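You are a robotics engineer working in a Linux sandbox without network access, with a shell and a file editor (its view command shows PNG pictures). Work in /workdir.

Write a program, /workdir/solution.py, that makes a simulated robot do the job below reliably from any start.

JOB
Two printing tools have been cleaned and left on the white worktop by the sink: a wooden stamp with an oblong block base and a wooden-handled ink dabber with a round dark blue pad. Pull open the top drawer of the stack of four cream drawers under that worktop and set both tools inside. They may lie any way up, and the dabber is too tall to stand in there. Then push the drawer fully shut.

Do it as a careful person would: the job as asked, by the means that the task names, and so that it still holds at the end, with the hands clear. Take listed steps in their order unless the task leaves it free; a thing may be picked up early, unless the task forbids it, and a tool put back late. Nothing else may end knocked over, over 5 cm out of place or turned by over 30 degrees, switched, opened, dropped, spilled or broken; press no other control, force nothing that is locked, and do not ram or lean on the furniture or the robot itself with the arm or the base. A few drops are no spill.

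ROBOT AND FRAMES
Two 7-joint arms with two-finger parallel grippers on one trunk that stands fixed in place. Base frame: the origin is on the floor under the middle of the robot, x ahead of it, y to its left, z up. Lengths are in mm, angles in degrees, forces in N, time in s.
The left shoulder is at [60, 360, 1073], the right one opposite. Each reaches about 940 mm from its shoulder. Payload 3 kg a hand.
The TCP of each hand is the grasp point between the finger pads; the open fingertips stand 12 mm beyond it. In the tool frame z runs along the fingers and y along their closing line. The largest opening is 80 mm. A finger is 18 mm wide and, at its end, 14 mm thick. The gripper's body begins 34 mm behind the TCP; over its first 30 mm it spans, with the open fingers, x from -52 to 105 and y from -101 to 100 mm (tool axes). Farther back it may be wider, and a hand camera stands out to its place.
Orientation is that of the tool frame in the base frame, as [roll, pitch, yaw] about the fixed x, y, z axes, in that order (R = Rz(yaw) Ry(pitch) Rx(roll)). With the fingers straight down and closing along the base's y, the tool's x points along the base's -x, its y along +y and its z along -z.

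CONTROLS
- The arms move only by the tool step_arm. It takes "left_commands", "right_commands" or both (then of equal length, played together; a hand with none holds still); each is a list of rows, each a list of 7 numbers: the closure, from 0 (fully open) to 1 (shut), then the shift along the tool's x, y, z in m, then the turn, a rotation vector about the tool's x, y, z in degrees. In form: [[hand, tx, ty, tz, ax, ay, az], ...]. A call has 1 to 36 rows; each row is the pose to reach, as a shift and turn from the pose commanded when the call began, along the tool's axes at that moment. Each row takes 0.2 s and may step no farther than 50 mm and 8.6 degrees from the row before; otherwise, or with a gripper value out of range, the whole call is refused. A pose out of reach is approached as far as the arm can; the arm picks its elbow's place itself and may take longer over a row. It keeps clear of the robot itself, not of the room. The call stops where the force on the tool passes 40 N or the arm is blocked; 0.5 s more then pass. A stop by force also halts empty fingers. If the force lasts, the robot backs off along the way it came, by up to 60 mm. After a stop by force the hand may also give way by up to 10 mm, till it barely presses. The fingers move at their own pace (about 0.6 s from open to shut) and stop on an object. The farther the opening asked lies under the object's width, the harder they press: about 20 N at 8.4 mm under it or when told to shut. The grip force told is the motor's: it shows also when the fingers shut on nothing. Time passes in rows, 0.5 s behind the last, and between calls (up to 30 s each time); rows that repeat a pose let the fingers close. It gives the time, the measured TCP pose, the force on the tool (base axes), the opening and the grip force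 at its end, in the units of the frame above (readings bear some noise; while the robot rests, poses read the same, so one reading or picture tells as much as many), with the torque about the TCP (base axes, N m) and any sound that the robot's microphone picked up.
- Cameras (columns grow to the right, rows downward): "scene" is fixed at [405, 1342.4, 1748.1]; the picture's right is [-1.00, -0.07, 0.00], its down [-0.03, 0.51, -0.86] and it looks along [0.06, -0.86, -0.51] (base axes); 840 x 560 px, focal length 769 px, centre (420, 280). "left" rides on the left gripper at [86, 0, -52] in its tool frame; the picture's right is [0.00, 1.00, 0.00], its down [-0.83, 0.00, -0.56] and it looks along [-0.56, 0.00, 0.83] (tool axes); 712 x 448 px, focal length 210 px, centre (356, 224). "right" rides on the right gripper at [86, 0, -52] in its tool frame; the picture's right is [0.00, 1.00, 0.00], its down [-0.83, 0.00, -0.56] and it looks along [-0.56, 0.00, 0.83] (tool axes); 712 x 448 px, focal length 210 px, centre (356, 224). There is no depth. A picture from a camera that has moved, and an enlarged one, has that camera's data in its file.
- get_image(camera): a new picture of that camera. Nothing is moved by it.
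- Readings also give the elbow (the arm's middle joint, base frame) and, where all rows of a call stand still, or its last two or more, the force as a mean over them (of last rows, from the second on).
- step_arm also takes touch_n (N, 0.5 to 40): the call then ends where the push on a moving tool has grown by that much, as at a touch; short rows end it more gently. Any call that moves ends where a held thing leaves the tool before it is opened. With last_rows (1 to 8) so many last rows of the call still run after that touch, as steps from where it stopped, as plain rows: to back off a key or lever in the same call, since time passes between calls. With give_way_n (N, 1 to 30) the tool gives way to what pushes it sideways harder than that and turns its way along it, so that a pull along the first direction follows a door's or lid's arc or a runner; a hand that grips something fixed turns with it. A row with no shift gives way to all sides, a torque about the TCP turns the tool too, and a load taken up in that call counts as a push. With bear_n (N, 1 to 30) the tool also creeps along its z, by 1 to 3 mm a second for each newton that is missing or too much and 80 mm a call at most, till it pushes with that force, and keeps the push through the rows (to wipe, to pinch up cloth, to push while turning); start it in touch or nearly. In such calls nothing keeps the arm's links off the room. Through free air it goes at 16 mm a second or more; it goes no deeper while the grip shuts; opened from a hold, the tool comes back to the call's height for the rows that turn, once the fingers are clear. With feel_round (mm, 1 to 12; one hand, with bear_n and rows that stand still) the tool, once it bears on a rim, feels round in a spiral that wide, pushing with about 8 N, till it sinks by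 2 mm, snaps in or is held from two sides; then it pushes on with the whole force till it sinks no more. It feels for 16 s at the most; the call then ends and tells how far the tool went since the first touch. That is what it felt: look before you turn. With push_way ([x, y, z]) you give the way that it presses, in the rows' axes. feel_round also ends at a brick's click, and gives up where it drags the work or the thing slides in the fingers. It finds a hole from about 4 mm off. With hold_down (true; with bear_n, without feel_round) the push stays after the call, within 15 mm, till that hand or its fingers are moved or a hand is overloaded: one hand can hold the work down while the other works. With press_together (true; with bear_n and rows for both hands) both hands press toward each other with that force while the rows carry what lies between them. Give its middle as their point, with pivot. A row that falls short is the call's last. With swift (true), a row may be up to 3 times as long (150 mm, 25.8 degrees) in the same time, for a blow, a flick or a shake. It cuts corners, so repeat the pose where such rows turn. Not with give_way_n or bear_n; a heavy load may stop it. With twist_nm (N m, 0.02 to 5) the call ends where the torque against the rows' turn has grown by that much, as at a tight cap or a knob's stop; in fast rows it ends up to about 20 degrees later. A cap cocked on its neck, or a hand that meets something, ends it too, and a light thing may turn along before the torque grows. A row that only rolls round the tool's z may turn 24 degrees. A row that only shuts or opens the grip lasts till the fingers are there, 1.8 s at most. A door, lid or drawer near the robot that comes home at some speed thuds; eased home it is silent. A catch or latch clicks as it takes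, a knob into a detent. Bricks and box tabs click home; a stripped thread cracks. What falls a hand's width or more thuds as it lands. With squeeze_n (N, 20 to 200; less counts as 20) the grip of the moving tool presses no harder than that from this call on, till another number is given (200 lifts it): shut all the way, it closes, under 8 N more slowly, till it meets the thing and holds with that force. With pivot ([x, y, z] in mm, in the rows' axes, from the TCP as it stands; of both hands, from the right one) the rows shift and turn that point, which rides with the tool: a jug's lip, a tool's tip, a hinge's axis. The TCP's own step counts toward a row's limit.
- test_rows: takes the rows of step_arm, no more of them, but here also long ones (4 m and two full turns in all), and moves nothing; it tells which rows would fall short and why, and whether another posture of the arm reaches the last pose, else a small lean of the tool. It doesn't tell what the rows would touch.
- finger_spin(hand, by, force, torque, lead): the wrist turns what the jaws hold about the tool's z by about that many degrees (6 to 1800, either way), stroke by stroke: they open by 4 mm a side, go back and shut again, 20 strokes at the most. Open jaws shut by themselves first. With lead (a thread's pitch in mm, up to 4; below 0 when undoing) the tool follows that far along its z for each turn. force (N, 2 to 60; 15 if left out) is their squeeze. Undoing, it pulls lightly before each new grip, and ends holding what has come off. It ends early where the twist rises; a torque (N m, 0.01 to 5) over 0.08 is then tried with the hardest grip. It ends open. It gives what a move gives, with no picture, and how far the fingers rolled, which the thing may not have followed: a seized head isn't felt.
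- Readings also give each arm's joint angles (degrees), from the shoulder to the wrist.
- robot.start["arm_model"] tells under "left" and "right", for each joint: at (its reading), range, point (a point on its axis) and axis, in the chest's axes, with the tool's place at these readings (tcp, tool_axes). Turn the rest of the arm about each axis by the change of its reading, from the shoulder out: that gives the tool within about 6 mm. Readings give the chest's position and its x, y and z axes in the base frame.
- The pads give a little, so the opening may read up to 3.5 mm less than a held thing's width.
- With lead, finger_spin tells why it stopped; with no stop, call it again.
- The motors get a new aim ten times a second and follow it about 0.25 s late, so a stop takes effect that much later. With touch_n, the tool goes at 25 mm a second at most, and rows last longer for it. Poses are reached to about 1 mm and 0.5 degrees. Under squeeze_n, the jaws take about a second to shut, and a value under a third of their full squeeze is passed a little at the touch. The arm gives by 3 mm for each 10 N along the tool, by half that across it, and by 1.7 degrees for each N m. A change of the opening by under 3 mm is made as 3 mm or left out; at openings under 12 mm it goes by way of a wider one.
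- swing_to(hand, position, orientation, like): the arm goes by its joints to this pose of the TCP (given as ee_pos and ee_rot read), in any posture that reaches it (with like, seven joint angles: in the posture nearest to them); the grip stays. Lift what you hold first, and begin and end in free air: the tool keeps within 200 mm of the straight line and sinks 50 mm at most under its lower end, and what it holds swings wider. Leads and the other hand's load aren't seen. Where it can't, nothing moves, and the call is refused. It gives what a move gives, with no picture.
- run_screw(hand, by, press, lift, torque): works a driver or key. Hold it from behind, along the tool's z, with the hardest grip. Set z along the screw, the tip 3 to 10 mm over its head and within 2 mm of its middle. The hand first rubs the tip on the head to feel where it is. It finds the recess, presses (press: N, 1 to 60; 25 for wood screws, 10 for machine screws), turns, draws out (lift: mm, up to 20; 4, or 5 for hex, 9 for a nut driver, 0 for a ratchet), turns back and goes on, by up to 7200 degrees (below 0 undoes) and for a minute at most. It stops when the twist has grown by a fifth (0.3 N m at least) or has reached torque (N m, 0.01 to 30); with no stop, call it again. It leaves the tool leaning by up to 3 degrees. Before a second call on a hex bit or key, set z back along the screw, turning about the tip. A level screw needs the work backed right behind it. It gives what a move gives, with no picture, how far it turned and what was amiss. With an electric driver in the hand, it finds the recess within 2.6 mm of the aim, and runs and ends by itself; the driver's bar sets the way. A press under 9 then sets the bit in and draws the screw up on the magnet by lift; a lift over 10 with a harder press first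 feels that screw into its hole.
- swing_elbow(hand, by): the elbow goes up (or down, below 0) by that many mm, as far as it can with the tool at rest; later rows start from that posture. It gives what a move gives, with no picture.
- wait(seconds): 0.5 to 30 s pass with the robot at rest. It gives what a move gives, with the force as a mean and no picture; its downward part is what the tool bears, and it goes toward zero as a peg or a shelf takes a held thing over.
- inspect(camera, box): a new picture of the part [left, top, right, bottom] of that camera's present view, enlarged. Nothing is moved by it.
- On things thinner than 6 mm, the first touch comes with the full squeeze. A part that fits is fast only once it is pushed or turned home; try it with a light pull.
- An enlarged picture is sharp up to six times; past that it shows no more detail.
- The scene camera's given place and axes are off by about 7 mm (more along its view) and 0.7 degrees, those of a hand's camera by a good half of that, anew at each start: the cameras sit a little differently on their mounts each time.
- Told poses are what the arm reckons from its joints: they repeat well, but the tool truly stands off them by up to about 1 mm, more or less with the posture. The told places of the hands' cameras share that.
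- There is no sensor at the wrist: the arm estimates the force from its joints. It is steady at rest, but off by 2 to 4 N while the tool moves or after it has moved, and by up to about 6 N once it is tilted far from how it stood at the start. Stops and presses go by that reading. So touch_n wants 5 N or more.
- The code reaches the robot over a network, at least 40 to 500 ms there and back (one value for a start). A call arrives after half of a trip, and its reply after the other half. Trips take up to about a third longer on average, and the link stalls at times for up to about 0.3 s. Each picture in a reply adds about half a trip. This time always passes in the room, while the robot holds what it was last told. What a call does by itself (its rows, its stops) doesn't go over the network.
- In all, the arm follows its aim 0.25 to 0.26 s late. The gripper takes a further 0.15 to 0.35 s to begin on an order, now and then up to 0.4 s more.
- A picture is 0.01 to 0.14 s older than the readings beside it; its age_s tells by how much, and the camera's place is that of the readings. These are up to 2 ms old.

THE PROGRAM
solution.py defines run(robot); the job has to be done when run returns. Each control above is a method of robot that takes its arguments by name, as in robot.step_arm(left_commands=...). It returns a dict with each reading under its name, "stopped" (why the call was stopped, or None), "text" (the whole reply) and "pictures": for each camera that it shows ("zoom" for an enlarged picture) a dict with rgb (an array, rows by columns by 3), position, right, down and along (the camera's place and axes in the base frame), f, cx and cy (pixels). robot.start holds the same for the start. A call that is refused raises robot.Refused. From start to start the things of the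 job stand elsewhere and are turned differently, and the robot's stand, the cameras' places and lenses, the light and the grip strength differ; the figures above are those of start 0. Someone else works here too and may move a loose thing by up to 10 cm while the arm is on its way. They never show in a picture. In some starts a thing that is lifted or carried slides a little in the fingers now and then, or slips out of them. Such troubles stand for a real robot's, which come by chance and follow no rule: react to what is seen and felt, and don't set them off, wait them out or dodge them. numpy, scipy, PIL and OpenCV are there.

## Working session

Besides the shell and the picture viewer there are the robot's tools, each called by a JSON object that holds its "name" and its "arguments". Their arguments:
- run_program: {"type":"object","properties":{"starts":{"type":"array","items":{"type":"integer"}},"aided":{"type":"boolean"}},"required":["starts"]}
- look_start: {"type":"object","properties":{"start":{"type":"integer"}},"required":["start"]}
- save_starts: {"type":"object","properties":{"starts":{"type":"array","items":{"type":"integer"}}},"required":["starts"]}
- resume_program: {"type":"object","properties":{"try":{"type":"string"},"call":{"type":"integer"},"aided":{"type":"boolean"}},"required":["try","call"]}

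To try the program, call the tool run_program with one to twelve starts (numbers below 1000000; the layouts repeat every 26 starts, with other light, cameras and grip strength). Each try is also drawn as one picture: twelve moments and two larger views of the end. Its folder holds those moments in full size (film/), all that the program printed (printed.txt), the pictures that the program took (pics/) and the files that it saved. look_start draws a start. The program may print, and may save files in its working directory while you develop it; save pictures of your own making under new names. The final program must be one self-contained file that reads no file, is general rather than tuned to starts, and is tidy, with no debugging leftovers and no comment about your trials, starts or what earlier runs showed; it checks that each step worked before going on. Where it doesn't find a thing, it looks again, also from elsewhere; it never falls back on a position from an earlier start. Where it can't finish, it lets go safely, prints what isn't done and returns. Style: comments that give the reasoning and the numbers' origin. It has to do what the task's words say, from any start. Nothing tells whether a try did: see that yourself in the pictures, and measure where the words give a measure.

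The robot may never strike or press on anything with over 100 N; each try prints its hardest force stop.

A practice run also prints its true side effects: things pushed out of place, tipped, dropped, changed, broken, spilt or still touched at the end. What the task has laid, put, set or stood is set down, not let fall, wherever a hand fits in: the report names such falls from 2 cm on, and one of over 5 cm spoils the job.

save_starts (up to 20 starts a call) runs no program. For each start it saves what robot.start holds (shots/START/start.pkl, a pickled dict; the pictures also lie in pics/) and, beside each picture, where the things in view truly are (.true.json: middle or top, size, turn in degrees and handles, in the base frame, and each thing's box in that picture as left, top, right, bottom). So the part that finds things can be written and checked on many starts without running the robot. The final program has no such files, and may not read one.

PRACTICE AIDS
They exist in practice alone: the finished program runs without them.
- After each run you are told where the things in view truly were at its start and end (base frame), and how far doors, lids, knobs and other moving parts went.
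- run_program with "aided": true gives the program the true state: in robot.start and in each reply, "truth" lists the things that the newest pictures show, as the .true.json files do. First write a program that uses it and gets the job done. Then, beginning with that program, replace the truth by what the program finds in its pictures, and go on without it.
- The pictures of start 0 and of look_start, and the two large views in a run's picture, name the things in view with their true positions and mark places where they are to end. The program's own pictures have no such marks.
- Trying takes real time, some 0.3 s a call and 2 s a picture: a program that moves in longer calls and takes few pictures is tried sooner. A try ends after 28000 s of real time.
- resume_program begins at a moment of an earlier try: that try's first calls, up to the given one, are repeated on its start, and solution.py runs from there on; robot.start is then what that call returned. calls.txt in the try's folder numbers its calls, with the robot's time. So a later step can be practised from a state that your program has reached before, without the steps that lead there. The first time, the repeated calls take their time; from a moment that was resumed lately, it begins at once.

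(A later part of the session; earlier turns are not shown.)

```bash
cd /workdir && md5sum solution.py dev/solution_v22.py && wc -l src/*.py && cat src/50_job.py
```

```text
378fe0b871a5fc02cc3827e216681356  solution.py
378fe0b871a5fc02cc3827e216681356  dev/solution_v22.py
  123 src/10_base.py
  291 src/20_vision.py
  175 src/30_model.py
  111 src/40_hand.py
  652 src/50_job.py
 1352 total
# ------------------------------------------------------------------------------------ the job

# 300 mm leave room to lean the hand while it lays the dabber down; under 230 mm it no longer
# fits between the worktop and the drawer's front.
OPENINGS = (230, 250, 275, 300)
BAR_GAP = 34        # the fingers' opening round the bar
HANDLE_Z = 50       # both tools have their handle this far over their foot
# Joint angles from which the search for a posture at the bar starts: elbow up, wrist flipped,
# since only then can the fingers point level so far below the shoulder.
BAR_POSTURES = np.array([(45, 45, 5, 115, -135, 70, 70), (25, 50, 35, 115, -135, 90, 60)], float)

# A drawer that opens less leaves only a slot between its front and the worktop, too narrow for a
# tool's foot. The foot then goes in from the side, between the box's rim and the worktop, with
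# the knob held above the slot, and is turned down past the box's front wall. These are the foot's
# x and z and the tool's lean on that way. They leave 2 mm or more on each side in a 36 mm slot.
SLOT_WAY = ((-10.5, 852, 11), (-3.5, 852, 25), (3.5, 839, 32), (3.5, 820, 22), (2.5, 804, 17), (-2, 777, 9))
SLOT_LEAST = 33
SLOT_TILT = 15      # of the hand on the knob
SLOT_TCP_Z = 860    # any lower, the gripper's body meets the drawer's front
SLOT_GAP = 34       # the fingers' opening round a knob
# Where each goes down. The dabber is then tipped over to the right, away from the stamp's place.
SLOT_Y = {DABBER.name: 125, STAMP.name: 156}

# How a hand takes the bar: its place along the bar, its slant to the side and its last pitch.
BarGrip = namedtuple("BarGrip", "hand along slant pitch")
# A way to slide the drawer: the grip, the joint angles from which to go in, the opening to reach.
Slide = namedtuple("Slide", "merit grip gate opening")
# A way to take a tool: the hand, the tool's sighting, the grasp, and that motion as tried.
Pick = namedtuple("Pick", "merit hand seen grasp motion")
# A way to set a held tool down: through free air, then slowly on to where the hand lets go,
# unless it meets that force before.
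Setting = namedtuple("Setting", "merit way ending force")


def ranked(plans):
    return sorted(plans, key=lambda plan: -plan[0])


def in_hand(grasp, seen):
    """A tool's pose in the hand, once the fingers have drawn its handle to their middle and into line."""
    held = grasp.inverse() @ seen.pose
    axis = held.R[:, 2]
    rotation = turn(unit(np.cross(Y, axis)), np.degrees(np.arcsin(axis[1]))) @ held.R
    return Pose(held(HANDLE_Z * Z) * (1, 0, 1) - HANDLE_Z * rotation[:, 2], rotation)


class Job:
    def __init__(self, robot):
        self.robot = robot
        self.hands = [Hand(robot, side) for side in SIDES]
        self.cabinet = None
        self.opening = 0        # how far out the hand last felt the drawer's bar
        self.shut_at = None     # the same reading at the first grip, when it was shut
        self.drawer_shut = True
        self.tools = {}         # the latest sighting of each tool, by name
        self.posted = set()     # names of the tools that went in through a slot, out of sight
        self.failed = []        # (hand, pose) of the grasps and settings that went wrong

    # The room and the ways through it.

    def other(self, hand):
        return self.hands[hand is self.hands[0]]

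    def room(self, hand, opening=None, without=None):
        """The room as a hand meets it: with the other arm at home, and it and the tools padded.

        Tools in the drawer ride with it, so they are left out where its opening is given."""
        other = self.other(hand)
        # The robot won't take one arm nearer than some 60 mm to the other, whose shoulder counts too.
        things = [np.vstack([other.arm.balls(other.home, OPEN), (*other.arm.shoulder, 85)]) + (0, 0, 0, 62)]
        things += [moved(seen.pose, seen.shape.balls) + (0, 0, 0, 6) for seen in self.tools.values()
                   if seen.shape is not without and (opening is None or seen.level == TOP_Z)]
        return Room(self.cabinet, self.opening if opening is None else opening, np.vstack(things))

    def facing(self, x, y, z, tilt, heading=0):
        """A pose of the hand, given in the cabinet's frame."""
        return self.cabinet @ Pose(np.array([x, y, z], float), pointing(heading, tilt))

    def choose_homes(self):
        """Park each arm high and near its own shoulder, off the walls and out of the other's way."""
        for hand in self.hands:
            room, plans = self.room(hand), []
            for x, y in itertools.product((330, 290), (400, 340, 280)):
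                way = [Pose(np.array([x, hand.arm.sign * y, 1280.0]), pointing(0, 0))]
                motion = hand.motion().line(way, room, OPEN)
                if motion:
                    spare = min(room.clearance(hand.arm.balls(motion.joints, OPEN)), 110)
                    plans.append((motion.merit + spare / 2 + (x + y) / 10, way))
            if not plans:
                raise Trouble(f"there is no free way to park the {hand.side} arm")
            hand.move(ranked(plans)[0][1])
            hand.home = hand.joints

    def rise(self, hand, without=None):
        """Go up to cruising height, drawing in as far as the arm's length or the other arm calls for."""
        if hand.aim.p[2] < CRUISE_Z - 5:
            room, inward = self.room(hand, without=without), unit((hand.arm.shoulder - hand.aim.p) * (1, 1, 0))
            ways = [[raised(hand.aim, CRUISE_Z).shifted(draw * inward)] for draw in (0, 40, 80, 120)]
            ways.sort(key=lambda way: not hand.motion().line(way, room, hand.gap))
            hand.move(next((way for way in ways if hand.reaches(way)), ways[0]), step=20)

    def send_home(self, hand):
        """Swing home, so that the arm has the same posture each time; first go higher if need be."""
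        if np.abs(hand.joints - hand.home).max() < 10:
            return
        self.rise(hand)
        room, home = self.room(hand), hand.arm.chain(hand.home)[0]
        for way in ([], [raised(hand.aim, 1200)], [raised(hand.aim, 1200), home]):
            if hand.motion().line(way, room, OPEN).swing(hand.home, room, OPEN):
                try:
                    hand.move(way)
                    return hand.swing(hand.home)
                except Trouble as trouble:
                    print(f"Trying another way home: {trouble}.")
        if not hand.motion().line([home], room, OPEN):
            raise Trouble(f"there is no free way home for the {hand.side} arm")
        hand.move([home])

    def park(self):
        for hand in self.hands:
            self.send_home(hand)

    # Looking.

    def go_to(self, poses):
        """Take either hand to the easiest of those poses. Returns the hand, or None.

        A hand that is out goes on from there; if its wrist is wound too far for that, it goes home first."""
        for _ in range(2):
            plans = []
            for hand, pose in itertools.product(self.hands, poses):
                motion = hand.motion().line([pose], self.room(hand), OPEN)
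                if motion:
                    effort = np.linalg.norm(pose.p - hand.pose.p) / 100 + angle(hand.pose, pose) / 20
                    plans.append((motion.merit - effort, hand, pose))
            if plans:
                _, hand, pose = ranked(plans)[0]
                self.send_home(self.other(hand))
                hand.move([pose])
                return hand
            self.park()
        return None

    def views(self, surface):
        """Pictures of the worktop or of the open drawer's floor: from over its middle, then from each side."""
        if surface is WORKTOP:
            ys, z, stands = (30, -110, 170), 1170, ((100, 5), (100, 20), (40, 15))
        else:
            ys, z, stands = (0, -90, 90), CRUISE_Z, ((-90, -10), (-110, 0))
        for y in ys:
            hand = self.go_to([self.facing(x, y, z, tilt) for x, tilt in stands])
            if hand:
                yield hand.look()

    def drawer_floor(self):
        """The part of it that shows; from in front one sees some 60 mm in under the worktop."""
        return Surface(FLOOR_Z, (BOX_FRONT - self.opening, 60), (-BOX_Y, BOX_Y))

    def missing(self):
        return [shape for shape in TOOLS if shape.name not in {*self.tools, *self.posted}]

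    def find(self, shape, view, surface, before=None):
        """Look for a tool in a view. The other one could pass for it, so it is blanked out if its place is known."""
        for seen in self.tools.values():
            if seen.shape is not shape:
                view.hide(seen.pose(corners(seen.shape)[:, None] + grid(*[(-4, 4)] * 3)).reshape(-1, 3))
        return find_tool(shape, view, self.cabinet, surface, before)

    def search(self, surface, views):
        """Look for the missing tools on a surface, in one view after the other."""
        for view in views if self.missing() else ():
            while self.missing():
                sightings = [self.find(shape, view, surface) for shape in self.missing()]
                best = max(filter(None, sightings), key=lambda seen: seen.match, default=None)
                if best is None:
                    break
                self.tools[best.shape.name] = best
            if not self.missing():
                break

    def find_the_things(self):
        views = [hand.look(self.robot.start["pictures"][hand.side]) for hand in self.hands]
        self.cabinet = find_cabinet(views)
        # Straight up and then back is free wherever the hands start, and widens their view.
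        for shift in (80 * Z, -80 * X):
            if self.cabinet is None:
                for hand in self.hands:
                    hand.move([hand.aim.shifted(shift)])
                    hand.home = hand.joints
                views += [hand.look() for hand in self.hands]
                self.cabinet = find_cabinet(views)
        if self.cabinet is None:
            raise Trouble("the worktop was not found")
        self.choose_homes()
        # From over the worktop its edge stands against the floor, and the tools are in view.
        closer = self.views(WORKTOP)
        first = list(itertools.islice(closer, 1))
        self.cabinet = find_cabinet(views + first * 2) or self.cabinet
        self.search(WORKTOP, itertools.chain(first, closer, views))
        if not self.tools:
            raise Trouble("neither tool was found on the worktop")

    # The drawer.

    def bar_pose(self, grip, opening):
        """The hand on the bar, a finger above and one below, its camera to the arm's own side.

        It starts nearly level, under the worktop's edge, and rolls up round the bar on the way
        out, which lifts it over the robot's platform; past 44 degrees it would meet the front."""
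        sign = grip.hand.arm.sign
        level = turn(Z, sign * grip.slant) @ np.column_stack([sign * Y, sign * Z, X])
        pitch = np.clip(10 + opening / 5, 10, grip.pitch)
        return self.cabinet @ Pose(np.array([-opening, sign * grip.along, BAR_Z]), turn(Y, pitch) @ level)

    def way_off_bar(self, grip, opening):
        """From the bar back, up past the drawer's front and to the gate, where the arm may swing.

        A hand that is across the robot's middle rises toward it, away from the other shoulder."""
        clear, sign = self.bar_pose(grip, opening).backed(55), grip.hand.arm.sign
        aside = sign * np.clip(-sign * clear.p[1], 0, 130) * self.cabinet.R[:, 1]
        return [clear, raised(clear, 1000).shifted(aside), self.bar_pose(grip, 140).shifted(290 * Z + aside / 2)]

    def way_to_bar(self, grip):
        return self.way_off_bar(grip, self.opening)[::-1] + [self.bar_pose(grip, self.opening)]

    def way_of_slide(self, grip, end):
        return [self.bar_pose(grip, opening) for opening in np.linspace(self.opening, end, 9)[1:]]

    def try_slide(self, motion, grip, start, end):
        """The motion, then the drawer slid from one opening to another."""
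        for opening in np.linspace(start, end, int(abs(end - start) // 20) + 2)[1:]:
            if motion:
                motion = motion.line([self.bar_pose(grip, opening)], self.room(grip.hand, opening), BAR_THICK)
        return motion

    def free_travel(self):
        """How far the drawer can come out before its front is at the robot's platform."""
        front = stuffed(*drawer_boxes(0)[0], 9)
        for opening in range(0, 400, 5):
            if box_clearance(moved(self.cabinet, front - (opening, 0, 0, 0)), TRUNK) < 0:
                break
        return opening

    def plan_slides(self, ends):
        """Ways to slide the drawer from where it is to one of those openings, the best first."""
        plans = []
        grips = itertools.starmap(BarGrip, itertools.product(self.hands, (0, -40, 40), (0, -10), (30, 44)))
        for grip, posture in itertools.product(grips, BAR_POSTURES):
            hand, room = grip.hand, self.room(grip.hand, self.opening)
            # The shut drawer is the hardest place to reach, so the gate's posture is worked out from there.
            joints = hand.arm.solve(self.bar_pose(grip, 0), posture)
            if joints is None:
                continue
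            gate = self.try_slide(Motion(hand.arm, joints), grip, 0, self.opening)
            gate = gate.line(self.way_off_bar(grip, self.opening), room, BAR_GAP)
            if not gate:
                continue
            # Then all of it is tried in the order in which the arm will do it.
            entry = Motion(hand.arm, hand.home).swing(gate.joints, room, BAR_GAP)
            entry = entry.line(self.way_to_bar(grip), room, BAR_GAP)
            for start, end in zip([self.opening, *ends], ends):
                entry, room = self.try_slide(entry, grip, start, end), self.room(hand, end)
                whole = entry.line(self.way_off_bar(grip, end), room, BAR_GAP).swing(hand.home, room, BAR_GAP)
                if whole:
                    plans.append(Slide(end / 4 + whole.merit - abs(grip.along) / 40, grip, gate.joints, end))
        return ranked(plans)

    def take_bar(self, grip):
        hand = grip.hand
        # The pads are 18 mm long, so a bar that they miss lies at least 12 mm farther in.
        for deeper in (0, 12, 24):
            touched = hand.feel([self.bar_pose(grip, self.opening - deeper)], 10)
            if touched:
                # The bar has met the hand's root, or the tips the front: it lies nearer than thought.
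                hand.move([hand.aim.backed(20)], step=10)
            hand.set_gap(0)
            if hand.holds:
                self.opening = -self.cabinet.inverse()(hand.pose.p)[0]
                return
            hand.set_gap(BAR_GAP)
            if touched:
                break
< truncated lines 292-390 >
...who is hand and np.linalg.norm(pose.p - other.p) < 30 and angle(pose, other) < 12
                        for who, other in self.failed)

    def grasps(self, hand, seen):
        """Hand poses that take a tool by its handle with the fingers side by side, and their costs."""
        ahead = bearing(self.cabinet.R[:, 0])
        if seen.upright:
            outward = bearing(seen.pose.p - hand.arm.shoulder)
            headings, holds = [*(ahead + np.array([0, -15, 15, -30, 30, -55, 55])), outward], seen.shape.holds
            if self.narrow:
                # Only a grip on the knob serves at the slot, and the stamp's block has to lie along the slot.
                knob = seen.pose((corners(seen.shape)[:, 2].max() - 9) * Z)
                for heading in headings if seen.shape is DABBER else bearing(seen.pose.R[:, 1]) + np.array([0, 180]):
                    for rotation in (pointing(heading, SLOT_TILT), pointing(heading + 180, -SLOT_TILT)):
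                        yield abs(wrapped(heading - ahead)) / 15 - 30, Pose(knob, rotation)
        else:
            # The fingers turn a lying tool into line as they shut; at over 30 degrees they meet its foot.
            headings = bearing(seen.pose.R[:, 2]) + np.array([0, 180, -30, 30, 150, 210])
            holds = [(HANDLE_Z, tilt, 0) for tilt in (0, 15, -15, 30, -30, 45)]
        for heading, (rank, (height, tilt, short)) in itertools.product(headings, enumerate(holds)):
            place = seen.pose(height * Z)
            # The fingertips stand 12 mm beyond the grasp point and have to clear the surface.
            place[2] = max(place[2], seen.level + 18)
            grasp = Pose(place, pointing(heading, tilt)).backed(short)
            askew = abs(grasp.R[:, 1] @ seen.pose.R[:, 2])
            yield abs(wrapped(heading - ahead)) / 15 + 2 * rank + 25 * askew + self.distrust(hand, grasp), grasp

    @staticmethod
    def way_to_grasp(grasp):
        """A hover, the place from which to look again, and the grasp."""
        near = grasp.backed(100)
        return [raised(near, CRUISE_Z - 30), near, grasp]

    def plan_pick(self, sightings):
        """The best way to take one of these tools, if possible in a grip that can put it into the drawer."""
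        plans = []
        for hand, seen in itertools.product(self.hands, sightings):
            room = self.room(hand, without=seen.shape)
            for cost, grasp in self.grasps(hand, seen):
                motion = hand.motion().line(self.way_to_grasp(grasp), room, OPEN)
                lifted = motion.line([grasp.shifted(40 * Z)], room, OPEN)
                if lifted:
                    # The stamp had better go first: it stays put, while the dabber may roll into its place.
                    cost += np.linalg.norm(grasp.p - hand.arm.shoulder) / 100 - 3 * (seen.shape is STAMP)
                    plans.append(Pick(lifted.merit - cost, hand, seen, grasp, motion))
        # At the slot the dabber has to go first, as it needs a free floor to be tipped over.
        plans = ranked([plan for plan in plans if self.narrow and plan.seen.shape is DABBER] or plans)
        # Trying the way into the drawer takes a second or so, so only each tool's ten best grasps get that.
        for plan in ranked(sum(([plan for plan in plans if plan.seen is seen][:10] for seen in sightings), [])):
            held = in_hand(plan.grasp, plan.seen)
            if self.plan_setting(plan.hand, plan.motion, plan.seen, held, self.drawer_floor()):
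                return plan
        return plans[0] if plans else None

    def follow(self, hand, seen, grasp, limit):
        """Look at a tool again. Returns the new sighting and the grasp shifted along with it."""
        surface = WORKTOP if seen.level == TOP_Z else self.drawer_floor()
        again = self.find(seen.shape, hand.look(), surface, seen)
        if again is None or again.pose.R[:, 2] @ seen.pose.R[:, 2] < np.cos(np.radians(20)):
            raise Trouble(f"the {seen.shape.name} is no longer as it was seen")
        self.tools[seen.shape.name] = again
        shift = (again.pose(HANDLE_Z * Z) - seen.pose(HANDLE_Z * Z)) * (1, 1, 0)
        if np.linalg.norm(shift) > limit:
            raise Trouble(f"the {seen.shape.name} is {np.linalg.norm(shift):.0f} mm from where it was seen")
        return again, grasp.shifted(shift)

    def pick(self, hand, seen, grasp):
        """Take a tool, looking again on the way in, as someone may have moved it. Returns its pose in the hand."""
        hand.move(self.way_to_grasp(grasp)[:2])
        seen, grasp = self.follow(hand, seen, grasp, 20)
        hand.move([grasp.backed(60), grasp], step=15)
        seen, grasp = self.follow(hand, seen, grasp, 15)
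        hand.move([grasp], step=5)
        hand.set_gap(0)
        if not hand.holds:
            raise Trouble(f"the fingers missed the {seen.shape.name}")
        return in_hand(hand.pose, seen)

    def settings(self, shape, held, tilt, lay, surface):
        """Groups of poses for setting a held tool down: a cost, and pairs of the first touch and the release."""
        points = held(corners(shape))
        if surface is WORKTOP:
            xs, ys = (100, 150, 200), (-150, -50, 50, 150)
        else:
            xs, ys = range(-30, int(surface.x[0]) + 30, -15), (-85, 85)
        if lay:
            turns = [(0, lean) for lean in (-35, -25, -15, -5)]
        else:
            turns = [(heading, tilt) for heading in (0, -30, 30, -60, 60, -90, 90, 180)]
        for (heading, lean), y in itertools.product(turns, ys):
            height = -(points @ pointing(0, lean)[2]).min()
            touches = [self.facing(x, y, surface.z + height, lean, heading) for x in xs]
            if lay:
                # Pressed down from there, the dabber turns in the fingers about its pad's rim, so
                # the hand keeps its distance from that rim; 19 mm up, the handle is as good as lying.
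                rim = np.hypot(np.linalg.norm(held.p) - 10, 23)
                ahead = np.sqrt(rim ** 2 - 19 ** 2) - np.sqrt(max(rim ** 2 - height ** 2, 0))
                yield lean / 2, [(touch, touch.shifted(self.cabinet.R @ (ahead, 0, 19 - height))) for touch in touches]
            else:
                yield abs(heading) / 30, [(touch, touch.shifted(-2 * Z)) for touch in touches]

    def plan_setting(self, hand, start, seen, held, surface):
        """The best way, after the motion `start`, to set a held tool on a free place of a surface, or None."""
        if self.narrow and surface is not WORKTOP:
            return self.plan_posting(hand, start, seen.shape, held)
        shape, grasp = seen.shape, start.pose
        room, load = self.room(hand, without=shape), moved(held, shape.balls)
        tilt = np.degrees(np.arctan2(-grasp.R[2, 0], -grasp.R[2, 2]))
        lay = shape is DABBER and seen.upright and surface is not WORKTOP

        def clearance(poses):
            near = poses[0].shifted(18 * Z)
            hands = np.vstack([moved(pose, HAND) for pose in between(near, poses[1:], 15, 10)])
            return min(room.clearance(hands), room.clearance(moved(near, load)), 15)

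        plans = []
        for cost, group in self.settings(shape, held, tilt, lay, surface):
            touch, release = max(group, key=clearance)
            near, spare = touch.shifted(18 * Z), clearance((touch, release))
            if spare < 3:
                continue
            # Low over the worktop if the other tool allows it, and turned late if the wrist does.
            for lift, late in itertools.product((35, 115), (True, False)):
                up = raised(grasp, TOP_Z + lift - (held(corners(shape)) @ grasp.R[2]).min())
                over = raised(near, up.p[2])
                way = [up, Pose(over.p, up.R) if late else over, over, near]
                motion = Motion(hand.arm, start.joints).line(way[:1], room, 25).line(way[1:], room, 25, load)
                motion = motion.line([release], room, None)
                if motion and motion.clearance > 2 and motion.slack > 8 * late:
                    merit = min(motion.clearance, spare) + motion.slack / 2 - cost - lift / 20
                    # The dabber turns in the fingers under about 10 N.
                    plans.append(Setting(merit - self.distrust(hand, release), way, [release], 18 if lay else 8))
                    break
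        return ranked(plans)[0] if plans else None

    def slot_pose(self, like, x, y, z, tilt):
        """A pose at the slot with the hand's camera on the same side as in another pose."""
        return self.facing(x, y, z, tilt) @ flat_pose(0, 0, 180 * (like.R[2, 0] > 0))

    def way_of_tipping(self, like):
        """A round for the hand: by the standing dabber's knob, along the slot, out, back and in again.

        The dabber overbalances at 30 degrees, when its knob has gone 45 mm."""
        start, end = (self.slot_pose(like, TOP_FRONT - 6, SLOT_Y[DABBER.name] - y, SLOT_TCP_Z + 1, 30) for y in (0, 70))
        return [start, end, end.backed(30), start.backed(30), start]

    def plan_posting(self, hand, start, shape, held):
        """The way, after the motion `start`, to pass a held tool in at the drawer's left side, or None."""
        def holding(x, y, z, lean):
            pose = self.slot_pose(start.pose, x, y, z, lean + SLOT_TILT)
            return pose.shifted(-pose.R @ held.p)

        (x, z, lean), outside = SLOT_WAY[0], PANEL_Y + 50
        way = [start.pose.shifted(35 * Z), holding(x - 35, outside, TOP_Z + 45, lean),
               holding(x - 35, outside, z, lean), holding(x, outside, z, lean)]
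        ending = [holding(x, SLOT_Y[shape.name], z, lean) for x, z, lean in SLOT_WAY]
        ending = [pose for pose in ending if pose.p[2] > SLOT_TCP_Z - 1]
        after = ending[1:] + self.way_of_tipping(start.pose) * (shape is DABBER)
        room, load = self.room(hand, without=shape), moved(held, shape.balls)
        motion = Motion(hand.arm, start.joints).line(way[:1], room, 25).line(way[1:] + ending[:1], room, 25, load)
        motion = motion.line(after + [after[-1].backed(50)], room, 25)
        return Setting(motion.merit, way, ending, 15) if motion else None

    def let_go_in_slot(self, hand, shape):
        """Let go, tip the dabber over with a fingertip, and draw the hand out."""
        standing = shape is DABBER
        hand.set_gap(SLOT_GAP)
        try:
            for _ in range(3):
                if standing:
                    way = self.way_of_tipping(hand.aim)
                    hand.move(way[:-1], step=8)
                    # Little shows through the slot, so a pinch tells whether the knob is still there.
                    hand.set_gap(OPEN - 10)
                    hand.feel(way[-1:], 8)
                    hand.set_gap(0)
                    standing = hand.holds
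                    hand.set_gap(SLOT_GAP)
        finally:
            hand.move([hand.aim.backed(50)], step=10)
        if standing:
            raise Trouble("the ink dabber stays standing in the drawer")
        self.posted.add(shape.name)

    def put(self, hand, seen, held):
        """Set a held tool into the drawer, or first nearer if this grip doesn't suit for that. Returns the surface."""
        for surface in (self.drawer_floor(), WORKTOP):
            plan = self.plan_setting(hand, hand.motion(), seen, held, surface)
            if plan:
                break
        else:
            raise Trouble(f"there is no way to set the {seen.shape.name} down")
        taken, in_slot = hand.aim, self.narrow and surface is not WORKTOP
        try:
            hand.move(plan.way[:1], step=12)
            hand.move(plan.way[1:], step=20)
            if not hand.holds:
                raise Trouble(f"the {seen.shape.name} slipped out of the fingers")
            hand.feel(plan.ending, plan.force)
            if in_slot and np.linalg.norm(hand.pose.p - plan.ending[-1].p) > 8:
                raise Trouble(f"the {seen.shape.name} does not pass the slot")
        except Trouble:
            if hand.holds:
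                # Never let it fall: put it back where it was taken.
                self.failed.append((hand, plan.ending[-1]))
                hand.back_out([taken.shifted(18 * Z), *plan.way, *plan.ending])
                hand.feel([taken], 8)
            raise
        if in_slot:
            self.let_go_in_slot(hand, seen.shape)
        return surface

    def stow(self, hand, seen, grasp):
        """Take a tool, set it down and let go. Returns the surface on which to look for it first."""
        try:
            return self.put(hand, seen, self.pick(hand, seen, grasp))
        except Trouble as trouble:
            print(f"Looking again: {trouble}.")
            self.failed.append((hand, grasp))
            return WORKTOP
        finally:
            if hand.closure == 1:
                hand.set_gap(50)
            self.rise(hand, seen.shape)
            hand.set_gap(OPEN)

    def stowed(self, shape):
        seen = self.tools.get(shape.name)
        if seen is None:
            return shape.name in self.posted
        return seen.level == FLOOR_Z and not (shape is DABBER and seen.upright)

    def stow_tools(self):
        """Each round moves one tool and then looks where it is; spare rounds are for tools that moved or slipped."""
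        for _ in range(10):
            waiting = [seen for seen in self.tools.values() if not self.stowed(seen.shape)]
            if not waiting:
                break
            self.park()
            plan = self.plan_pick(waiting)
            if plan is None:
                raise Trouble(f"the {' and the '.join(seen.shape.name for seen in waiting)} cannot be reached")
            first = self.stow(plan.hand, plan.seen, plan.grasp)
            del self.tools[plan.seen.shape.name]
            surfaces = [WORKTOP] if self.narrow else [WORKTOP, self.drawer_floor()]
            for surface in sorted(surfaces, key=lambda surface: surface != first):
                self.search(surface, self.views(surface))

    def leave(self):
        """Shut the drawer, unless the dabber stands in its way, and take the hands away."""
        dabber = self.tools.get(DABBER.name)
        if not (dabber and dabber.level == FLOOR_Z and dabber.upright):
            self.shut_drawer()
        self.park()

    def undone(self):
        """What is left of the job."""
        left = [f"the {shape.name} {'was not found' if shape in self.missing() else 'is not put away'}"
                for shape in TOOLS if not self.stowed(shape)]
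        return left + ["the drawer is not shut"] * (not self.drawer_shut)


def run(robot):
    job = Job(robot)
    for steps in ((job.find_the_things, job.open_drawer, job.stow_tools), (job.leave,)):
        try:
            for step in steps:
                step()
        except Trouble as trouble:
            print(f"Giving up: {trouble}.")
    undone = job.undone()
    print(f"Not done: {'; '.join(undone)}." if undone else "Done: both tools are in the drawer and it is shut.")
```

```bash
cd /workdir && cat src/10_base.py && cat dev/tp2.py && cat dev/ed.py && cat build.sh
```

```text
"""Put the stamp and the ink dabber into the top drawer by the sink, and shut it.

The hand cameras find the cabinet by the outline of its worktop and the tools by their
silhouettes. A hand pulls the drawer open by its bar; the stamp is stood in it and the dabber laid
down; a look confirms each of them; then the drawer is pushed in till its catch takes. If the
robot's own platform lets the drawer out only a little, the tools go in through the slot that is left.

Every motion is picked from a list of candidates by trying it on a model of the arms and the room
first. One hand works at a time while the other is parked.
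Lengths are in mm, angles in degrees, forces in N.
"""
import copy
import itertools
from collections import namedtuple

import cv2
import numpy as np
from scipy.ndimage import map_coordinates
from scipy.spatial.distance import cdist
from scipy.spatial.transform import Rotation

X, Y, Z = np.eye(3)
SIDES = ("left", "right")

# The furniture, measured in pictures, in the cabinet's frame: its origin is on the floor under
# the middle of the shut top drawer's bar, x runs into the cabinet, y to the left, z up.
TOP_Z, TOP_UNDER_Z = 910, 880           # the worktop's faces
TOP_FRONT, TOP_BACK, TOP_END = -3, 596, -262
BASIN_X, BASIN_Y = (129, 480), (358, 830)
BAR_Z, BAR_THICK = 805, 12              # its posts stand at y = +-80
PANEL_X, PANEL_Y, PANEL_Z = (37, 55), 240, (732, 877)       # the drawer's front
BOX_FRONT, BOX_Y, BOX_WALL = 67, 200, 12                    # the inside of the drawer's box
FLOOR_Z, RIM_Z = 768, 845


class Trouble(Exception):
    """A step did not work out; the text says which and how."""


# --------------------------------------------------------------------------------- geometry

def unit(vector):
    return np.asarray(vector, float) / np.linalg.norm(vector)


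def turn(axis, degrees):
    return Rotation.from_rotvec(np.asarray(axis, float) * degrees, degrees=True).as_matrix()


class Pose(namedtuple("Pose", "p R")):
    """A place and a rotation matrix. Poses chain with @ and map points by a call."""

    def __matmul__(self, other):
        return Pose(self(other.p), self.R @ other.R)

    def __call__(self, points):
        return np.asarray(points, float) @ self.R.T + self.p

    def inverse(self):
        return Pose(-self.R.T @ self.p, self.R.T)

    def shifted(self, by):
        return Pose(self.p + by, self.R)

    def backed(self, by):
        """The hand drawn back along its fingers."""
        return self.shifted(-by * self.R[:, 2])


def flat_pose(x, y, yaw):
    return Pose(np.array([x, y, 0.0]), turn(Z, yaw))


def bearing(vector):
    return np.degrees(np.arctan2(vector[1], vector[0]))


def wrapped(degrees):
    return (degrees + 180) % 360 - 180


def pointing(heading, tilt):
    """Fingers down, then tilted toward the heading; the hand's camera is on the near side."""
    return turn(Z, heading) @ turn(Y, 180 - tilt)


def angle(a, b):
    """The turn from one pose to another."""
    return np.degrees(Rotation.from_matrix(a.R.T @ b.R).magnitude())


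def between(start, way, step, degrees):
    """Poses along straight lines through the way, at most a step and so many degrees apart."""
    poses = []
    for end in way:
        spin = Rotation.from_matrix(start.R.T @ end.R).as_rotvec(degrees=True)
        count = max(1, int(np.ceil(max(np.linalg.norm(end.p - start.p) / step, np.linalg.norm(spin) / degrees))))
        poses += [Pose(start.p + (end.p - start.p) * k / count, start.R @ turn(spin, k / count))
                  for k in range(1, count + 1)]
        start = end
    return poses


def grid(*axes):
    return np.stack(np.meshgrid(*axes, indexing="ij"), -1).reshape(-1, len(axes)).astype(float)


def climb(score, start, steps, halvings):
    """Pattern search for the highest score. Returns the place and its score."""
    best, steps = np.array(start, float), np.array(steps, float)
    top = score(best)
    moves = [m for m in np.vstack([np.diag(steps), -np.diag(steps)]) if m.any()]
    for scale in 0.5 ** np.arange(halvings + 1):
        gained = True
        while gained:
            gained = False
            for move in moves:
                value = score(best + move * scale)
                if value > top:
                    best, top, gained = best + move * scale, value, True
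    return best, top


import os,sys,time,glob; sys.path.insert(0,'dev')
import geo
exec(''.join(open(f).read() for f in sorted(glob.glob('src/*.py'))))
np.set_printoptions(precision=0,suppress=True,linewidth=200)
class Fake: pass
def hp(s, P): 
    c = s.cabinet.inverse() @ P
    return f'{c.p} h{bearing(np.cross(c.R[:,1],Z)):.0f} t{np.degrees(np.arctan2(-c.R[2,0],-c.R[2,2])):.0f}'
def fmove(self,way,step=0):
    for p in between(self.aim,way,25,10):
        q=self.arm.solve(p,self.joints); assert q is not None; self.joints=q
    if way: self.aim=self.pose=way[-1]
Hand.move=fmove
def fswing(self,q): self.joints=q;self.aim=self.pose=self.arm.chain(q)[0]
Hand.swing=fswing
Hand.reaches=lambda s,w: True
def setup(s):
    d,T=geo.load(s);o,u,vv=geo.cab(T);r=Fake();r.start=d;j=Job(r);j.cabinet=flat_pose(o[0],o[1],bearing(u))
    for sh,n in ((DABBER,'ink dabber'),(STAMP,'thank you stamp')):
        j.tools[sh.name]=Sighting(sh,flat_pose(*T[n]['centre'][:2],T[n]['yaw']).shifted(910*Z),True,910,1)
    return j
def fwd(j,p): return f'{p.grip.hand.side} {p.grip[1:]} {p.gate} {p.opening} m{p.merit-p.opening/4:.0f}'
if __name__=='__main__':
  for s in map(int,sys.argv[1:]):
    j=setup(s);t=time.time()
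    j.choose_homes();print(s,'homes',*[h.aim.p[:2] for h in j.hands],end=' ')
    p=j.plan_slides(OPENINGS);print(len(p),p and fwd(j,p[0]),f'{time.time()-t:.1f}s')
    if not p: continue
    j.opening=p[0].opening-1.
    left=dict(j.tools) if not os.environ.get('NOT') else {}
    while left:
        t=time.time();pk=j.plan_pick(list(left.values()))
        if not pk: print('    NO GRASP');break
        hand,se,g=pk.hand,pk.seen,pk.grasp;hand.move(j.way_to_grasp(g));held=g.inverse()@se.pose
        pl=j.plan_setting(hand,hand.motion(),se,held,j.drawer_floor())
        print('    ',se.shape.name,hand.side,round(pk.merit),hp(j,g),'->',pl and (round(pl.merit),round(pl.way[0].p[2]-g.p[2]),hp(j,pl.ending[-1])),f'{time.time()-t:.1f}s',flush=True)
        del left[se.shape.name]
        if pl: j.tools[se.shape.name]=Sighting(se.shape,pl.ending[-1]@held,True,768,1);hand.move(pl.way)
        j.send_home(hand)
    t=time.time();p=j.plan_slides([0]);print('     shut',len(p),p and fwd(j,p[0]),f'{time.time()-t:.1f}s',flush=True)
def edit(p, *pairs):
    s=open('/workdir/src/'+p).read()
    for a,b in pairs:
        assert s.count(a)==1,(s.count(a),a); s=s.replace(a,b)
    open('/workdir/src/'+p,'w').write(s)
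#!/bin/sh
cd /workdir; cat src/*.py > solution.py; [ "$1" = final ] || cat dev/tail.py >> solution.py; python -m py_compile solution.py
```

```bash
cd /workdir && sed -n 286,395p src/50_job.py
```

```text
        """Take the bar, slide the drawer as planned, let go and go home."""
        grip, hand, end = plan.grip, plan.grip.hand, plan.opening
        hand.set_gap(BAR_GAP)
        hand.swing(plan.gate)
        if np.abs(hand.joints - plan.gate).max() > 15:
            raise Trouble(f"the {hand.side} arm came to its gate in another posture")
        try:
            hand.move(self.way_to_bar(grip)[:-1])
            self.take_bar(grip)
            if self.shut_at is None:
                self.shut_at = self.opening
            self.drawer_shut = False
            # The robot keeps its own distance from its platform, so ask how far it will go.
            while end > OPENINGS[0]:
                if hand.reaches(self.way_of_slide(grip, end) + self.way_off_bar(grip, end)[:2]):
                    break
                end -= 10
            try:
                # The catch takes up to 15 N and the runners 5 N, so more is a stop. To be sure of
                # meeting the one at shut, aim past it.
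                way = self.way_of_slide(grip, end or self.shut_at - 10)
                stopped = hand.feel(way[:3], 25) or hand.feel(way[3:], 15)
            finally:
                self.opening = max(-self.cabinet.inverse()(hand.pose.p)[0], self.shut_at)
                # The bar's place between the pads differs by some mm from grip to grip.
                home = end == 0 and self.opening < self.shut_at + 8
                self.drawer_shut = home and hand.heard_click
            self.drawer_shut = self.drawer_shut or (home and stopped and hand.holds)
        finally:
            hand.set_gap(BAR_GAP)
            hand.back_out(self.way_to_bar(grip))

    def work_drawer(self, ends, done):
        """Slide the drawer toward one of those openings till it is done, with another grip each time."""
        tried = []
        while not done() and len(tried) < 4:
            self.park()
            plans = self.plan_slides(ends)
            if not plans:
                raise Trouble("there is no room to slide the drawer far enough from where the robot stands")
            plan = next((plan for plan in plans if plan.grip not in tried), plans[0])
            tried.append(plan.grip)
            try:
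                self.slide(plan)
            except Trouble as trouble:
                print(f"At the drawer: {trouble}.")
            self.send_home(plan.grip.hand)
            plan.grip.hand.set_gap(OPEN)
        if not done():
            raise Trouble(f"the drawer stays {self.opening:.0f} mm out")

    def open_drawer(self):
        """Open it wide; if the robot's platform is in the way of that, draw it gently up to the platform."""
        travel = self.free_travel()
        ends = [opening for opening in OPENINGS if opening < travel - 5]
        if ends:
            self.work_drawer(ends, lambda: self.opening > OPENINGS[0] - 8)
        else:
            # The platform is modelled some 15 mm too large all round.
            self.work_drawer([travel + 30], lambda: self.opening > travel)
            self.measure_slot()

    @property
    def narrow(self):
        return self.opening < OPENINGS[0] - 8

    def measure_slot(self):
        """Count the opening from the shut drawer and touch the worktop's edge: pictures tell it only to 4 mm."""
        # The arm has given by 1.5 mm at the end of the pull.
        self.opening, self.shut_at = self.opening - self.shut_at - 1.5, 0
        slot = self.opening + TOP_FRONT - PANEL_X[1]
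        if slot < SLOT_LEAST:
            raise Trouble(f"the drawer meets the robot's platform after {self.opening:.0f} mm, "
                          f"and the tools do not fit through the {slot:.0f} mm that this leaves open")
        beside = self.facing(TOP_FRONT - 25, BOX_Y, TOP_Z - 13, 0)
        hand = self.go_to([raised(beside, CRUISE_Z)])
        if hand is None:
            raise Trouble("the worktop's edge cannot be reached")
        hand.set_gap(0)
        hand.move([beside], step=20)
        touched = hand.feel([beside.shifted(28 * self.cabinet.R[:, 0])], 7, step=1.5)
        edge = self.cabinet.inverse()(hand.pose.p)[0] + 9       # half a finger's width
        hand.move([beside, raised(beside, CRUISE_Z)], step=20)
        hand.set_gap(OPEN)
        if not touched:
            raise Trouble("the worktop's edge was not felt")
        self.cabinet = self.cabinet @ flat_pose(edge - TOP_FRONT, 0, 0)

    def shut_drawer(self):
        self.work_drawer([0], lambda: self.drawer_shut)

    # The tools.

    def distrust(self, hand, pose):
        """The cost of a pose for being like ones that went wrong, so that the next try differs."""
        return 15 * sum(who is hand and np.linalg.norm(pose.p - other.p) < 30 and angle(pose, other) < 12
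                        for who, other in self.failed)

    def grasps(self, hand, seen):
        """Hand poses that take a tool by its handle with the fingers side by side, and their costs."""
        ahead = bearing(self.cabinet.R[:, 0])
        if seen.upright:
            outward = bearing(seen.pose.p - hand.arm.shoulder)
            headings, holds = [*(ahead + np.array([0, -15, 15, -30, 30, -55, 55])), outward], seen.shape.holds
            if self.narrow:
                # Only a grip on the knob serves at the slot, and the stamp's block has to lie along the slot.
                knob = seen.pose((corners(seen.shape)[:, 2].max() - 9) * Z)
                for heading in headings if seen.shape is DABBER else bearing(seen.pose.R[:, 1]) + np.array([0, 180]):
                    for rotation in (pointing(heading, SLOT_TILT), pointing(heading + 180, -SLOT_TILT)):
                        yield abs(wrapped(heading - ahead)) / 15 - 30, Pose(knob, rotation)
```

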